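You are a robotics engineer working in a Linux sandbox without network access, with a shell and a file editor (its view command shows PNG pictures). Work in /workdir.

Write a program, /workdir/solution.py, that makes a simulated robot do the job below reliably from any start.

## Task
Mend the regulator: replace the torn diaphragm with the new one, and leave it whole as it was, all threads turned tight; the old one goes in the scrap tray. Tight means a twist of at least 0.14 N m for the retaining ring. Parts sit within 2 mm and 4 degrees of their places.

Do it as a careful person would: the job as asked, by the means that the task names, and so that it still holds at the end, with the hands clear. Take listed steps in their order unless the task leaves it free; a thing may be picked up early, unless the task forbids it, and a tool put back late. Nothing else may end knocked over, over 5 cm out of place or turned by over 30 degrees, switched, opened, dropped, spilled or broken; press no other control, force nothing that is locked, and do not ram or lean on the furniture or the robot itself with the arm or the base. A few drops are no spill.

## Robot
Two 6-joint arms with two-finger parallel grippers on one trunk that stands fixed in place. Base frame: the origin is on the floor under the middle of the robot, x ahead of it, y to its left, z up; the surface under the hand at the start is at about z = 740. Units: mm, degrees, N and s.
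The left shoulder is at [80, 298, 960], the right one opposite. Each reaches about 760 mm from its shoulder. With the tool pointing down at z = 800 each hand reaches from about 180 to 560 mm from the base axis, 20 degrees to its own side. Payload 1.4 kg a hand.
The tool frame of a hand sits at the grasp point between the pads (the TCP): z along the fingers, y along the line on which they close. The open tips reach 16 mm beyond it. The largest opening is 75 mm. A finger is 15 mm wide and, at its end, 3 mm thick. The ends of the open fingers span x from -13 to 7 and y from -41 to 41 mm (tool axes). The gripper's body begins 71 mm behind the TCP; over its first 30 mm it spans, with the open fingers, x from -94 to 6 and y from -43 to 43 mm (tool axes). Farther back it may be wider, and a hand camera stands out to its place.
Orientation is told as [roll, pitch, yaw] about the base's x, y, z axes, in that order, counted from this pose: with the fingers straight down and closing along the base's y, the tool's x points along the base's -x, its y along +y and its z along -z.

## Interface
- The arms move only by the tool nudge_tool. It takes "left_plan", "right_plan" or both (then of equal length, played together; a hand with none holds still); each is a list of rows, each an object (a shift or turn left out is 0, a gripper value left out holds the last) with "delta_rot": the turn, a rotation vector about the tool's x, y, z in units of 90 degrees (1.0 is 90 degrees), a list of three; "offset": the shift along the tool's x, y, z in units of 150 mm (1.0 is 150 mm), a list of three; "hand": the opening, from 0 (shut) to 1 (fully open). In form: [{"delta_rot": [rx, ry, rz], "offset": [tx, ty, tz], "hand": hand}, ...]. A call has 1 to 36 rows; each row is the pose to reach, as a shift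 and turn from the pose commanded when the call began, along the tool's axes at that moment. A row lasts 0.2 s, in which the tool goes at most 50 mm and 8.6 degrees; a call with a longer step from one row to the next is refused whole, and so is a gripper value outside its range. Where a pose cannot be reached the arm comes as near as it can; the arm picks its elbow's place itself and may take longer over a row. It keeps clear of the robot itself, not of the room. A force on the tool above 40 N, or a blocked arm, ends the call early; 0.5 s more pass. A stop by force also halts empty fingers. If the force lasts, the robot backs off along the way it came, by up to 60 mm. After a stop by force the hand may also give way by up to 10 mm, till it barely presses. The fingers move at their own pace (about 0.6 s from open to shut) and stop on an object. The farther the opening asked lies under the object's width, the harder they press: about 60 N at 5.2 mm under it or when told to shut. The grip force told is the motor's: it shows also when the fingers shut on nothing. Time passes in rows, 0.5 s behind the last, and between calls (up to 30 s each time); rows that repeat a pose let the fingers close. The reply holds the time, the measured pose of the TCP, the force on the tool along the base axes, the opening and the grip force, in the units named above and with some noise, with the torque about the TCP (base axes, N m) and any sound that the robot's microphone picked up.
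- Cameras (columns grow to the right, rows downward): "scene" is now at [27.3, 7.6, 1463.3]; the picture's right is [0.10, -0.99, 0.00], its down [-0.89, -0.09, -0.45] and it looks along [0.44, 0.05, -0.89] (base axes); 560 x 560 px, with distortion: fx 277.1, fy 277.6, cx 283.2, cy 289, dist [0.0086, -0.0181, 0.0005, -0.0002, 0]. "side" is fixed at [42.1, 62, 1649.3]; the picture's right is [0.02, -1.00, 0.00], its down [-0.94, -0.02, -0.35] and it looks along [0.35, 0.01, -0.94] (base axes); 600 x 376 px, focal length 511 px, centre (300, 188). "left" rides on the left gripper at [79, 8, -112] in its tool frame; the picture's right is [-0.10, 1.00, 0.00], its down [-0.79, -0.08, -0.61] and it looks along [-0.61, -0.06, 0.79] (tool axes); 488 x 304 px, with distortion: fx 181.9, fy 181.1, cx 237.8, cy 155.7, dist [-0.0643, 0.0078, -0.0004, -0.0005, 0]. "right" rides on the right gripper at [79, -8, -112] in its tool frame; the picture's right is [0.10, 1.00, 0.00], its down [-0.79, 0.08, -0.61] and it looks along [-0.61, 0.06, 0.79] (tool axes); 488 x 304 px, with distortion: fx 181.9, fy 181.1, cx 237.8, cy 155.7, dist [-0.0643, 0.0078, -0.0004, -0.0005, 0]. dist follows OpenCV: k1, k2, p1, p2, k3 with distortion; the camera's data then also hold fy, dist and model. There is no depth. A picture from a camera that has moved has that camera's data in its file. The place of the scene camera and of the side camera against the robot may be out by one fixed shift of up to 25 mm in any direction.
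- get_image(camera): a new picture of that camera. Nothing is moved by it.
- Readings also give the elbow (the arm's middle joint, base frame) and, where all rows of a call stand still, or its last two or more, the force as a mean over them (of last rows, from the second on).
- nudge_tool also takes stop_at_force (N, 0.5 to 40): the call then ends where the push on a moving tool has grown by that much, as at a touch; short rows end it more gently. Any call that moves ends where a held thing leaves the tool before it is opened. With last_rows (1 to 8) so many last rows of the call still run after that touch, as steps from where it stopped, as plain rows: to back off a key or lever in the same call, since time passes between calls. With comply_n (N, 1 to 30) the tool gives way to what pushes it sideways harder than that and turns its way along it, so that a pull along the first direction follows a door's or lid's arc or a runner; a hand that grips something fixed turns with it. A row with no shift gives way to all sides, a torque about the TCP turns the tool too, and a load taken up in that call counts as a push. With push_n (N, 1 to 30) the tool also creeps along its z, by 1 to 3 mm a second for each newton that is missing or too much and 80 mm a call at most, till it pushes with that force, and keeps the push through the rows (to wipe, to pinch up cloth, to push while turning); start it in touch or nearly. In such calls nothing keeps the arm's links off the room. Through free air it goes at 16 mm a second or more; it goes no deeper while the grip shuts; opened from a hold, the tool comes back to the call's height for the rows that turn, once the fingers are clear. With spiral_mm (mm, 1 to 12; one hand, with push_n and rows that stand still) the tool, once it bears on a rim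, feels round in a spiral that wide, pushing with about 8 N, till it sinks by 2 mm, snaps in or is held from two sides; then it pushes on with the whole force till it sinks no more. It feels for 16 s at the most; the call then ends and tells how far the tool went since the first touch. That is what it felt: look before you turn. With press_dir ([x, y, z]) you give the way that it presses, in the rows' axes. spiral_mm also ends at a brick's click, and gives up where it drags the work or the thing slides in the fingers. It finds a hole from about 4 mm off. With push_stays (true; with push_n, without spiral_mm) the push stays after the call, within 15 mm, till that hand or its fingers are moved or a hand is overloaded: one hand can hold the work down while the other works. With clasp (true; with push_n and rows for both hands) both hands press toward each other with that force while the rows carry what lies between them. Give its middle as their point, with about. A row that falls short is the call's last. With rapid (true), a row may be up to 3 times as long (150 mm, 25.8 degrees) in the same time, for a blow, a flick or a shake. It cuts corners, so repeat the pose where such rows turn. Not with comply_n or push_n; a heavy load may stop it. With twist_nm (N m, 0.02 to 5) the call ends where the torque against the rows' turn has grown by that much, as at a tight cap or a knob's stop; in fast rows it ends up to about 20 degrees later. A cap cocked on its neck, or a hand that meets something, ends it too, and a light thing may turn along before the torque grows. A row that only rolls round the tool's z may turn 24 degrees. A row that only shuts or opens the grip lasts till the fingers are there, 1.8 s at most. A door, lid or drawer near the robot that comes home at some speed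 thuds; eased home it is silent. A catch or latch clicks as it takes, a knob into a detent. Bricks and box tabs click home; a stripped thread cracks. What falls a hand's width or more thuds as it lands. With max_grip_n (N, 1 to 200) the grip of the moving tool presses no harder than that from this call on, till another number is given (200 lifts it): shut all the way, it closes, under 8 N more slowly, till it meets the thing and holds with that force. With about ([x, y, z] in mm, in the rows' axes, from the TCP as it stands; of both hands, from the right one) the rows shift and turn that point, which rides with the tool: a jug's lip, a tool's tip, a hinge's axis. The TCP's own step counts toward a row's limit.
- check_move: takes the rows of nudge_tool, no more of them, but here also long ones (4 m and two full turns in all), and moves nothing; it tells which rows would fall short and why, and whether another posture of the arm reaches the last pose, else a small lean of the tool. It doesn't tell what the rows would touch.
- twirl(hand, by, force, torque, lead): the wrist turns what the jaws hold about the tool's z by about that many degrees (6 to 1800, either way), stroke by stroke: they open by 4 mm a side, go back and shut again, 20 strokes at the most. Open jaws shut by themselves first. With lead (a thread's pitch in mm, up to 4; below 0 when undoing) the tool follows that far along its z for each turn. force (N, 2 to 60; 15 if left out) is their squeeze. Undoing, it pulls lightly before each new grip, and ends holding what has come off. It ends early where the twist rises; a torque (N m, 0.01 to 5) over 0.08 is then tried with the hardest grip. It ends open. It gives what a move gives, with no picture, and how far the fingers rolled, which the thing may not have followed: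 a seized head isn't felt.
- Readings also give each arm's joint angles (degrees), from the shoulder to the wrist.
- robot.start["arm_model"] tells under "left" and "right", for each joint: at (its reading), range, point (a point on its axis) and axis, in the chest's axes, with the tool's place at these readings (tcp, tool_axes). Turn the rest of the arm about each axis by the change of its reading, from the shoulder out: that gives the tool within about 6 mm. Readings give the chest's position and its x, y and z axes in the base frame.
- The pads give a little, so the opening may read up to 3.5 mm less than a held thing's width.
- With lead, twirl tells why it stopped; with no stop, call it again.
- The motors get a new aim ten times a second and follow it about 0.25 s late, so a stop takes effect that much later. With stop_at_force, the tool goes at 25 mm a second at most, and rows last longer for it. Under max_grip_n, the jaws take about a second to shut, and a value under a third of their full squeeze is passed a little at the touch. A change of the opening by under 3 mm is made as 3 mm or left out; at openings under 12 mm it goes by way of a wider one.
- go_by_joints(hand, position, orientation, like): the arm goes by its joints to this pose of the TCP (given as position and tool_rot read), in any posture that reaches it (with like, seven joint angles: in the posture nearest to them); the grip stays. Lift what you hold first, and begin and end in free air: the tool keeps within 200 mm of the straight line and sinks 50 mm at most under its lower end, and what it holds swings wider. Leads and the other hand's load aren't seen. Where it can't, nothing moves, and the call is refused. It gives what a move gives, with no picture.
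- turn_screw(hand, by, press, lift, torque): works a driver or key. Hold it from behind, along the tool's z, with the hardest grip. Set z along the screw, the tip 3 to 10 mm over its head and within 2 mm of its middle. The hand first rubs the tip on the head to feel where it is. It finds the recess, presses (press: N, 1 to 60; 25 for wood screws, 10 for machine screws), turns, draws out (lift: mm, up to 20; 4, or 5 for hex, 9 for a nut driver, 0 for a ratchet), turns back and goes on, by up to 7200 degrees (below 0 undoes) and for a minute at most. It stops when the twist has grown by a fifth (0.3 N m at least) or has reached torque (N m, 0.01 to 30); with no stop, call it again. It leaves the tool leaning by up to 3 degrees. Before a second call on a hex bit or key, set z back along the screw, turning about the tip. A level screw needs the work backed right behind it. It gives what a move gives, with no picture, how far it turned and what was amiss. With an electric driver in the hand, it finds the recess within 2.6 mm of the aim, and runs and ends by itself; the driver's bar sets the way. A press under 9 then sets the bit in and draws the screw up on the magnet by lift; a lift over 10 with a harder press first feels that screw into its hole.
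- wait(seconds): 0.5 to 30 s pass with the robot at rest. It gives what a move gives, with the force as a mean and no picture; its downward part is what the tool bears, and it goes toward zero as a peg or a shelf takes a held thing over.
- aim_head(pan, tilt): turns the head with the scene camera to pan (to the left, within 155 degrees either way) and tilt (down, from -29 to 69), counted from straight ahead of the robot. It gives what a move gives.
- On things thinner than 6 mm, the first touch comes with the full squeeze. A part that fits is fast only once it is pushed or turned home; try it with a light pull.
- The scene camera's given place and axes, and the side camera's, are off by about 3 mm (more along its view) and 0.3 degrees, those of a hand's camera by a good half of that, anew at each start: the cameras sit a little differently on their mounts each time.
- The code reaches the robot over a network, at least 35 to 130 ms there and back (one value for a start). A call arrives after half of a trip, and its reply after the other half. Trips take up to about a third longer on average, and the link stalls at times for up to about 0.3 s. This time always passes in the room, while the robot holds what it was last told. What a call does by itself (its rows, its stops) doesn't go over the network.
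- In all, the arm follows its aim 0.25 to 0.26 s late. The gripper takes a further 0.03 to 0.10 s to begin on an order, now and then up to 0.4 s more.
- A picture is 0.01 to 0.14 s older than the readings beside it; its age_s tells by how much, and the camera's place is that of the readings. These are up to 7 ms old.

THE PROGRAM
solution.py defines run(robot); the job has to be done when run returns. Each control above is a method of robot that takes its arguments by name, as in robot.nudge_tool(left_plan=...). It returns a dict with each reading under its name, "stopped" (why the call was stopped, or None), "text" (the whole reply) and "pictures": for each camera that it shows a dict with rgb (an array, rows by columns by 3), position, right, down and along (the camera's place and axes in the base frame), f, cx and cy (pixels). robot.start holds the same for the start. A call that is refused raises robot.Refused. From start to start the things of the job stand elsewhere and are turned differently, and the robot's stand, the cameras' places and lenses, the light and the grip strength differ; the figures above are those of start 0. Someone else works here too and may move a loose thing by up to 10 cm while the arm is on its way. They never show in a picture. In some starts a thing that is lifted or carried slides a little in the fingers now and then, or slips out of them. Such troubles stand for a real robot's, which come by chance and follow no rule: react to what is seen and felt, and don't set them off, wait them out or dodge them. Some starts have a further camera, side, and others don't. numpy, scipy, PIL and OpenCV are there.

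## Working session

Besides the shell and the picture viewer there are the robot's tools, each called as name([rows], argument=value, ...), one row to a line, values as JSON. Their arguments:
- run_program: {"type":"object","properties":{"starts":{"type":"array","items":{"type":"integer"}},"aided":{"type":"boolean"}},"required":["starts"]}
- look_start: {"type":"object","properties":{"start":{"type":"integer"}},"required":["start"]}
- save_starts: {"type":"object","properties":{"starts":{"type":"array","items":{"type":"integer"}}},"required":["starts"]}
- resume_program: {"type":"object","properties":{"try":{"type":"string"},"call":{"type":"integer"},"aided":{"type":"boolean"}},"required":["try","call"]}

Start 0 reads:
time_s: 0.0
left_position: [333.7, 261.8, 999.0]
left_tool_rot: [0.0, 0.4, 0.1]
left_force: [-0.2, 0.1, 0.0]
left_wrist_torque: [-0.03, 0.01, -0.01]
left_width: 75.0
left_grasp_force: 0.1
left_joint angles: [6.9, 11.0, 0.0, 88.3, 81.1, 90.0, 7.0]
left_elbow: [130.0, 292.1, 1218.9]
right_position: [266.4, -64.8, 1019.2]
right_tool_rot: [0.0, -0.4, 0.0]
right_force: [0.4, 0.1, -0.7]
right_wrist_torque: [0.03, 0.02, -0.02]
right_width: 75.0
right_grasp_force: 0.2
right_joint angles: [43.3, 16.3, 0.0, 76.9, 86.5, 90.3, 43.3]
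right_elbow: [128.0, -236.0, 1213.0]
chest position: [-0.1, 0.1, 960.0]
chest axes: [[1.0, 0.0004, 0.0], [-0.0004, 1.0, 0.0], [0.0, 0.0, 1.0]]
head pan, tilt: [5.9, 63.5]
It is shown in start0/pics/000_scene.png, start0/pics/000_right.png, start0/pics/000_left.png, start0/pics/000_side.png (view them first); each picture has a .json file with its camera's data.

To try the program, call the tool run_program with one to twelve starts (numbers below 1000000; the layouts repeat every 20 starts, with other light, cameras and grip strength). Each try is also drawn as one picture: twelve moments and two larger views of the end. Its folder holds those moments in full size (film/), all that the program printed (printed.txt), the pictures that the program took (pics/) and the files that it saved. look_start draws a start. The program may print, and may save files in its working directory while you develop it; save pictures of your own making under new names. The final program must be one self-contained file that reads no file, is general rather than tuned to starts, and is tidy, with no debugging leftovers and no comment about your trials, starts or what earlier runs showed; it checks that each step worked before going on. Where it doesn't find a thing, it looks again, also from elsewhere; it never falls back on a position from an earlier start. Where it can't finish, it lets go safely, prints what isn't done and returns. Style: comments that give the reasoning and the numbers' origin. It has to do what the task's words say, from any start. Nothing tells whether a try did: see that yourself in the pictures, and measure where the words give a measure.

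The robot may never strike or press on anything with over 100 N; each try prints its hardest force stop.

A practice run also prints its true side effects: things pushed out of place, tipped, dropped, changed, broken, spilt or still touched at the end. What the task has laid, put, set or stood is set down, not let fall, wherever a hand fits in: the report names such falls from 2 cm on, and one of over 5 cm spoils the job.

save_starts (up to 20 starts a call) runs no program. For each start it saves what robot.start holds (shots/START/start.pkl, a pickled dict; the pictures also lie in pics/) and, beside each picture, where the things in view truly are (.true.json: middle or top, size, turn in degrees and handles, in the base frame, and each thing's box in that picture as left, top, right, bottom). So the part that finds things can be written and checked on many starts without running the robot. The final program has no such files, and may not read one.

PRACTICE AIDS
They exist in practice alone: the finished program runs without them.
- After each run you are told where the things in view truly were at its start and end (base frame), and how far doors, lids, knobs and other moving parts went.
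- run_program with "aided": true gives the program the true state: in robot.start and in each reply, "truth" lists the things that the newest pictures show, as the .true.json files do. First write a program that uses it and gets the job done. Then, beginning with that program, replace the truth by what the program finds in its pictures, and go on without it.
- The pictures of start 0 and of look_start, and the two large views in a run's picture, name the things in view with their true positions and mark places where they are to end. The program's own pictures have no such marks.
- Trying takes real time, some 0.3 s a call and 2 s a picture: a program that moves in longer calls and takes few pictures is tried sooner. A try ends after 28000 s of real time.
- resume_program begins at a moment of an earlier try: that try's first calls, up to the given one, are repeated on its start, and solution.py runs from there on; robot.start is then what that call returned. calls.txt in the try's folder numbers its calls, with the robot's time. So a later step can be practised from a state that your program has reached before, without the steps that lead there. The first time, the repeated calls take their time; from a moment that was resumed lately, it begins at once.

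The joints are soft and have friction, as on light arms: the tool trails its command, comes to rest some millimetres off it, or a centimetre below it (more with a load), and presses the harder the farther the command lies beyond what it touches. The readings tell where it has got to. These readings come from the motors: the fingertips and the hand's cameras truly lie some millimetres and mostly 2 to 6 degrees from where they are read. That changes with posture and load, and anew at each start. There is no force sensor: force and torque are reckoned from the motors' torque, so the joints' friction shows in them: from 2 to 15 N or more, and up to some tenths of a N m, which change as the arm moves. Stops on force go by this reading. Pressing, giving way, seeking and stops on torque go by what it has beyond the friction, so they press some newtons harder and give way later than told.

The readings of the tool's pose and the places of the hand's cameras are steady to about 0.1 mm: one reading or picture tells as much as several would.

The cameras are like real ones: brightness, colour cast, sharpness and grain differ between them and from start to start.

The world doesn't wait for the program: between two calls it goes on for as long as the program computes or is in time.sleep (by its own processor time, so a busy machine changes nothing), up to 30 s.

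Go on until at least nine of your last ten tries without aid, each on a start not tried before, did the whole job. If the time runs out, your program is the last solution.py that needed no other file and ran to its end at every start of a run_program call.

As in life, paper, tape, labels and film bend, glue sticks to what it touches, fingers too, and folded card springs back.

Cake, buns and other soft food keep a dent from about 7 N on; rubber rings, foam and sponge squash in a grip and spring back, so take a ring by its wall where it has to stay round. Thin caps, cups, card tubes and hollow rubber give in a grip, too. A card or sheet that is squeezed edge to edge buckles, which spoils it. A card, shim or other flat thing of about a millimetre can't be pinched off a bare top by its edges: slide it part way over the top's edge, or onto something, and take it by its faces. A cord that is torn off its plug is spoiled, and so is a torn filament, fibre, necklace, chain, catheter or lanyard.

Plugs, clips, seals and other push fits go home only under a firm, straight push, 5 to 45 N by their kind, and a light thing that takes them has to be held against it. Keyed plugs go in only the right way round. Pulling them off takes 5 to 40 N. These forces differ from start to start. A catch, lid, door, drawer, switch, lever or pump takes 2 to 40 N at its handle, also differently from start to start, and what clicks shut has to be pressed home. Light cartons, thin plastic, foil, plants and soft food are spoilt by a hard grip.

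```bash
cd /workdir; ls -laR . | head -50; for f in start0/pics/*.json; do echo $f; cat $f; echo; done; nproc; free -g; python3 --version
```

```text
.:
total 16
drwxr-xr-x  4 agent agent 4096 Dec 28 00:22 .
drwxr-xr-x 22 root  root  4096 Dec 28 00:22 ..
drwxr-xr-x  2 agent agent 4096 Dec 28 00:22 pics
drwxr-xr-x  3 agent agent 4096 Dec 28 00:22 start0

./pics:
total 8
drwxr-xr-x 2 agent agent 4096 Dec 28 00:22 .
drwxr-xr-x 4 agent agent 4096 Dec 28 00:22 ..

./start0:
total 12
drwxr-xr-x 3 agent agent 4096 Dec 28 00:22 .
drwxr-xr-x 4 agent agent 4096 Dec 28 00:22 ..
drwxr-xr-x 2 agent agent 4096 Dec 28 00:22 pics

./start0/pics:
total 1176
drwxr-xr-x 2 agent agent   4096 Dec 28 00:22 .
drwxr-xr-x 3 agent agent   4096 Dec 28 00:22 ..
-rw-r--r-- 1 agent agent    278 Jan  1  1970 000_left.json
-rw-r--r-- 1 agent agent 201621 Jan  1  1970 000_left.png
-rw-r--r-- 1 agent agent    277 Jan  1  1970 000_right.json
-rw-r--r-- 1 agent agent 233193 Jan  1  1970 000_right.png
-rw-r--r-- 1 agent agent    272 Jan  1  1970 000_scene.json
-rw-r--r-- 1 agent agent 434198 Jan  1  1970 000_scene.png
-rw-r--r-- 1 agent agent    193 Jan  1  1970 000_side.json
-rw-r--r-- 1 agent agent 301152 Jan  1  1970 000_side.png
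start0/pics/000_left.json
{"position": [255.2, 268.8, 1111.5], "right": [0.0954, 0.9954, -0.0011], "down": [0.7919, -0.0753, 0.6059], "along": [0.6031, -0.0587, -0.7955], "f": 181.9, "cx": 237.8, "cy": 155.7, "fy": 181.1, "dist": [-0.0643, 0.0078, -0.0004, -0.0005, 0], "model": "radial", "age_s": 0.039}
start0/pics/000_right.json
{"position": [187.2, -73.0, 1131.0], "right": [-0.0979, 0.9952, -0.0003], "down": [0.7825, 0.0772, 0.6178], "along": [0.6149, 0.0603, -0.7863], "f": 181.9, "cx": 237.8, "cy": 155.7, "fy": 181.1, "dist": [-0.0643, 0.0078, -0.0004, -0.0005, 0], "model": "radial", "age_s": 0.041}
start0/pics/000_scene.json
{"position": [27.3, 7.6, 1463.3], "right": [0.1035, -0.9946, 0.0], "down": [-0.8899, -0.0926, -0.4467], "along": [0.4443, 0.0462, -0.8947], "f": 277.1, "cx": 283.2, "cy": 289.0, "fy": 277.6, "dist": [0.0086, -0.0181, 0.0005, -0.0002, 0], "model": "radial", "age_s": 0.035}
start0/pics/000_side.json
{"position": [42.1, 62.0, 1649.3], "right": [0.0189, -0.9998, 0.0], "down": [-0.9381, -0.0177, -0.346], "along": [0.3459, 0.0065, -0.9382], "f": 510.9, "cx": 300.0, "cy": 188.0, "age_s": 0.028}
2
               total        used        free      shared  buff/cache   available
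Mem:               3           0           3           0           0           3
Swap:              0           0           0
Python 3.13.15
```

View /workdir/start0/pics/000_scene.png

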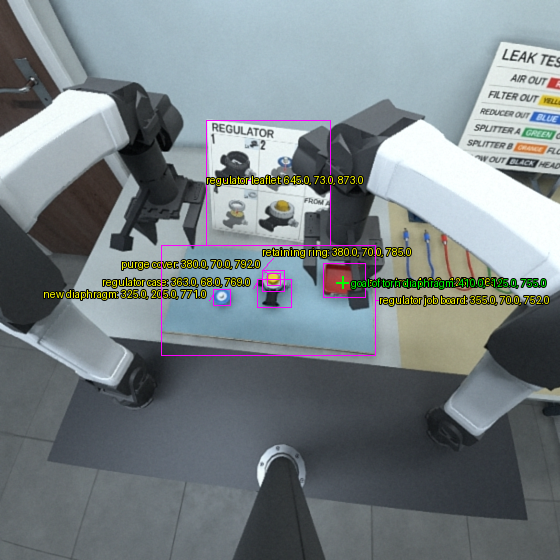

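View /workdir/start0/pics/000_right.png

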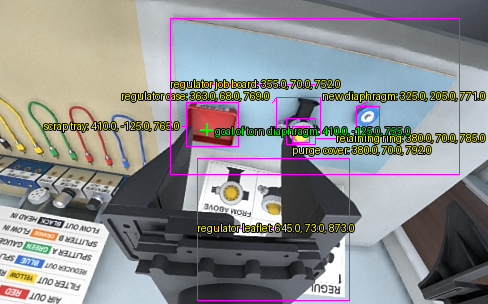

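View /workdir/start0/pics/000_left.png

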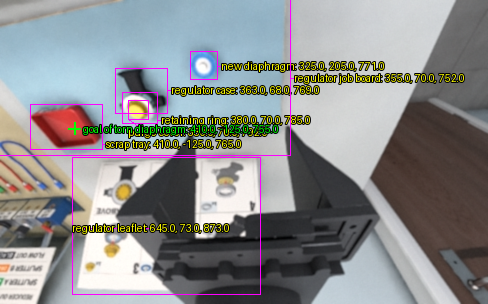

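View /workdir/start0/pics/000_side.png

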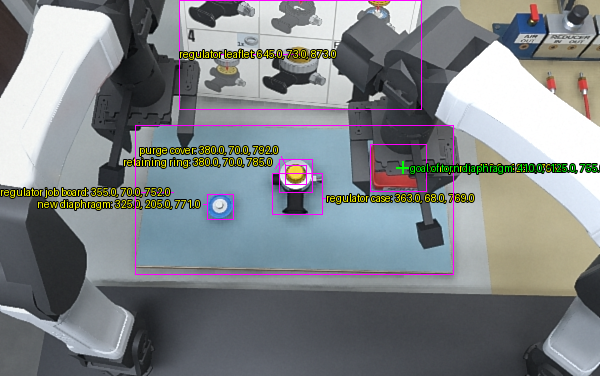

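save_starts(starts=[0,1,2,3,4,5,6,7,8,9,10,11,12,13,14,15,16,17,18,19])

```text
shots/0: start.pkl, pics/000_scene.true.json, pics/000_right.true.json, pics/000_left.true.json, pics/000_side.true.json
shots/1: start.pkl, pics/000_scene.true.json, pics/000_right.true.json, pics/000_left.true.json, pics/000_side.true.json
shots/2: start.pkl, pics/000_scene.true.json, pics/000_right.true.json, pics/000_left.true.json, pics/000_side.true.json
shots/3: start.pkl, pics/000_scene.true.json, pics/000_right.true.json, pics/000_left.true.json, pics/000_side.true.json
shots/4: start.pkl, pics/000_scene.true.json, pics/000_right.true.json, pics/000_left.true.json, pics/000_side.true.json
shots/5: start.pkl, pics/000_scene.true.json, pics/000_right.true.json, pics/000_left.true.json, pics/000_side.true.json
shots/6: start.pkl, pics/000_scene.true.json, pics/000_right.true.json, pics/000_left.true.json, pics/000_side.true.json
shots/7: start.pkl, pics/000_scene.true.json, pics/000_right.true.json, pics/000_left.true.json, pics/000_side.true.json
shots/8: start.pkl, pics/000_scene.true.json, pics/000_right.true.json, pics/000_left.true.json, pics/000_side.true.json
shots/9: start.pkl, pics/000_scene.true.json, pics/000_right.true.json, pics/000_left.true.json, pics/000_side.true.json
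shots/10: start.pkl, pics/000_scene.true.json, pics/000_right.true.json, pics/000_left.true.json, pics/000_side.true.json
shots/11: start.pkl, pics/000_scene.true.json, pics/000_right.true.json, pics/000_left.true.json, pics/000_side.true.json
shots/12: start.pkl, pics/000_scene.true.json, pics/000_right.true.json, pics/000_left.true.json, pics/000_side.true.json
shots/13: start.pkl, pics/000_scene.true.json, pics/000_right.true.json, pics/000_left.true.json, pics/000_side.true.json
shots/14: start.pkl, pics/000_scene.true.json, pics/000_right.true.json, pics/000_left.true.json, pics/000_side.true.json
shots/15: start.pkl, pics/000_scene.true.json, pics/000_right.true.json, pics/000_left.true.json, pics/000_side.true.json
shots/16: start.pkl, pics/000_scene.true.json, pics/000_right.true.json, pics/000_left.true.json, pics/000_side.true.json
shots/17: start.pkl, pics/000_scene.true.json, pics/000_right.true.json, pics/000_left.true.json, pics/000_side.true.json
shots/18: start.pkl, pics/000_scene.true.json, pics/000_right.true.json, pics/000_left.true.json, pics/000_side.true.json
shots/19: start.pkl, pics/000_scene.true.json, pics/000_right.true.json, pics/000_left.true.json, pics/000_side.true.json
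```

```bash
cd /workdir; ls shots/0 shots/0/pics; cat shots/0/pics/000_scene.true.json; echo; python3 -c "
import pickle
d=pickle.load(open('shots/0/start.pkl','rb'))
for k,v in d.items():
    if k=='pictures':
        for c,p in v.items(): print(c,{kk:(vv if kk!='rgb' else vv.shape) for kk,vv in p.items()})
    else: print(k,':',v)
"
```

```text
shots/0:
pics
start.pkl

shots/0/pics:
000_left.json
000_left.png
000_left.true.json
000_right.json
000_right.png
000_right.true.json
000_scene.json
000_scene.png
000_scene.true.json
000_side.json
000_side.png
000_side.true.json
{"time_s": 0.0, "things": [{"name": "new diaphragm", "centre": [325.0, 205.0, 771.0], "size": [46.0, 46.0, 13.0], "yaw": 90.0, "tilt": 0, "foot_top_z": [765.0, 778.0], "box": [213, 289, 230, 305]}, {"name": "purge cover", "centre": [380.0, 70.0, 792.0], "size": [46.0, 46.0, 21.0], "yaw": -90.0, "tilt": 0, "foot_top_z": [782.0, 803.0], "box": [267, 273, 280, 285]}, {"name": "retaining ring", "centre": [380.0, 70.0, 785.0], "size": [59.0, 59.0, 14.0], "yaw": -90.0, "tilt": 0, "foot_top_z": [778.0, 792.0], "box": [262, 270, 284, 291]}, {"name": "scrap", "top": [410.0, -125.0, 755.0], "size": [104.0, 84.0], "yaw": -90.0}, {"name": "scrap tray", "centre": [410.0, -125.0, 765.0], "size": [110.0, 90.0, 28.0], "yaw": -90.0, "tilt": 0, "foot_top_z": [751.0, 779.0], "box": [323, 263, 365, 297]}, {"name": "regulator case", "centre": [363.0, 68.0, 769.0], "size": [91.0, 92.0, 36.0], "yaw": -90.0, "tilt": 0, "foot_top_z": [751.0, 787.0], "box": [257, 279, 291, 307]}, {"name": "regulator job board", "centre": [355.0, 70.0, 752.0], "size": [560.0, 280.0, 25.0], "yaw": -90.0, "tilt": 0, "foot_top_z": [740.0, 765.0], "box": [161, 245, 375, 355]}, {"name": "regulator leaflet", "centre": [645.0, 73.0, 873.0], "size": [420.0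, 193.0, 265.0], "yaw": -94.0, "tilt": 0, "foot_top_z": [740.0, 1005.0], "box": [206, 120, 330, 245]}]}
stopped : None
text : time_s: 0.0
left_position: [333.7, 261.8, 999.0]
left_tool_rot: [0.0, 0.4, 0.1]
left_force: [-0.2, 0.1, 0.0]
left_wrist_torque: [-0.03, 0.01, -0.01]
left_width: 75.0
left_grasp_force: 0.1
left_joint angles: [6.9, 11.0, 0.0, 88.3, 81.1, 90.0, 7.0]
left_elbow: [130.0, 292.1, 1218.9]
right_position: [266.4, -64.8, 1019.2]
right_tool_rot: [0.0, -0.4, 0.0]
right_force: [0.4, 0.1, -0.7]
right_wrist_torque: [0.03, 0.02, -0.02]
right_width: 75.0
right_grasp_force: 0.2
right_joint angles: [43.3, 16.3, 0.0, 76.9, 86.5, 90.3, 43.3]
right_elbow: [128.0, -236.0, 1213.0]
chest position: [-0.1, 0.1, 960.0]
chest axes: [[1.0, 0.0004, 0.0], [-0.0004, 1.0, 0.0], [0.0, 0.0, 1.0]]
head pan, tilt: [5.9, 63.5]
time_s : 0.0
left_position : [333.7, 261.8, 999.0]
left_tool_rot : [0.0, 0.4, 0.1]
left_force : [-0.2, 0.1, 0.0]
left_wrist_torque : [-0.03, 0.01, -0.01]
left_width : 75.0
left_grasp_force : 0.1
left_joint angles : [6.9, 11.0, 0.0, 88.3, 81.1, 90.0, 7.0]
left_elbow : [130.0, 292.1, 1218.9]
right_position : [266.4, -64.8, 1019.2]
right_tool_rot : [0.0, -0.4, 0.0]
right_force : [0.4, 0.1, -0.7]
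right_wrist_torque : [0.03, 0.02, -0.02]
right_width : 75.0
right_grasp_force : 0.2
right_joint angles : [43.3, 16.3, 0.0, 76.9, 86.5, 90.3, 43.3]
right_elbow : [128.0, -236.0, 1213.0]
chest position : [-0.1, 0.1, 960.0]
chest axes : [[1.0, 0.0004, 0.0], [-0.0004, 1.0, 0.0], [0.0, 0.0, 1.0]]
head pan, tilt : [5.9, 63.5]
scene {'position': array([  27.3,    7.6, 1463.3]), 'right': array([ 0.1035, -0.9946,  0.    ]), 'down': array([-0.8899, -0.0926, -0.4467]), 'along': array([ 0.4443,  0.0462, -0.8947]), 'f': 277.1, 'cx': 283.2, 'cy': 289.0, 'fy': 277.6, 'dist': array([ 0.0086, -0.0181,  0.0005, -0.0002,  0.    ]), 'model': 'radial', 'age_s': 0.035, 'rgb': (560, 560, 3)}
right {'position': array([ 187.2,  -73. , 1131. ]), 'right': array([-9.790e-02,  9.952e-01, -3.000e-04]), 'down': array([0.7825, 0.0772, 0.6178]), 'along': array([ 0.6149,  0.0603, -0.7863]), 'f': 181.9, 'cx': 237.8, 'cy': 155.7, 'fy': 181.1, 'dist': array([-0.0643,  0.0078, -0.0004, -0.0005,  0.    ]), 'model': 'radial', 'age_s': 0.041, 'rgb': (304, 488, 3)}
left {'position': array([ 255.2,  268.8, 1111.5]), 'right': array([ 0.0954,  0.9954, -0.0011]), 'down': array([ 0.7919, -0.0753,  0.6059]), 'along': array([ 0.6031, -0.0587, -0.7955]), 'f': 181.9, 'cx': 237.8, 'cy': 155.7, 'fy': 181.1, 'dist': array([-0.0643,  0.0078, -0.0004, -0.0005,  0.    ]), 'model': 'radial', 'age_s': 0.039, 'rgb': (304, 488, 3)}
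side {'position': array([  42.1,   62. , 1649.3]), 'right': array([ 0.0189, -0.9998,  0.    ]), 'down': array([-0.9381, -0.0177, -0.346 ]), 'along': array([ 0.3459,  0.0065, -0.9382]), 'f': 510.9, 'cx': 300.0, 'cy': 188.0, 'age_s': 0.028, 'rgb': (376, 600, 3)}
arm_model : {'left': {'at': [6.87, 11.0, 0.01, 88.3, 81.11, 89.95, 6.95], 'range': [[-148.0, 173.0], [-88.0, 118.0], [0.0, 0.0], [2.0, 175.0], [-88.0, 88.0], [2.0, 178.0], [-118.0, 118.0]], 'point': [[60.0, 300.0, -40.9], [79.9, 297.6, 0.0], [79.9, 297.6, 0.0], [129.9, 291.6, 259.1], [379.6, 261.5, 278.7], [418.2, 256.9, 204.5], [378.8, 261.6, 169.4]], 'axis': [[0.0, 0.0, -1.0], [0.1195, 0.9928, 0.0], [0.0, 0.0, 0.0], [0.1195, 0.9928, 0.0], [0.1195, 0.9928, 0.0], [0.9928, -0.1195, -0.0073], [0.0073, 0.0, 1.0]], 'slides': [False, False, False, False, False, False, False], 'tcp': [333.8, 261.5, 38.8], 'tool_axes': [[-1.0, -0.0016, 0.0073], [-0.0016, 1.0, 0.0], [-0.0073, 0.0, -1.0]]}, 'right': {'at': [43.31, 16.26, 0.0, 76.88, 86.5, 90.27, 43.32], 'range': [[-148.0, 173.0], [-88.0, 118.0], [0.0, 0.0], [2.0, 175.0], [-88.0, 88.0], [2.0, 178.0], [-118.0, 118.0]], 'point': [[60.0, -300.0, -40.9], [74.5, -286.3, 0.0], [74.5, -286.3, 0.0], [128.3, -235.6, 253.4], [308.7, -65.5, 299.9], [337.8, -38.1, 226.2], [309.3, -65.2, 190.6]], 'axis': [[0.0, 0.0, 1.0], [-0.686, 0.7276, 0.0], [0.0, 0.0, 0.0], [-0.686, 0.7276, 0.0], [-0.686, 0.7276, 0.0], [-0.7276, -0.686, -0.0062], [0.0077, 0.0008, -1.0]], 'slides': [False, False, False, False, False, False, False], 'tcp': [266.4, -65.1, 59.3], 'tool_axes': [[-1.0, 0.0001, -0.0077], [0.0001, 1.0, 0.0008], [0.0077, 0.0008, -1.0]]}}
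```

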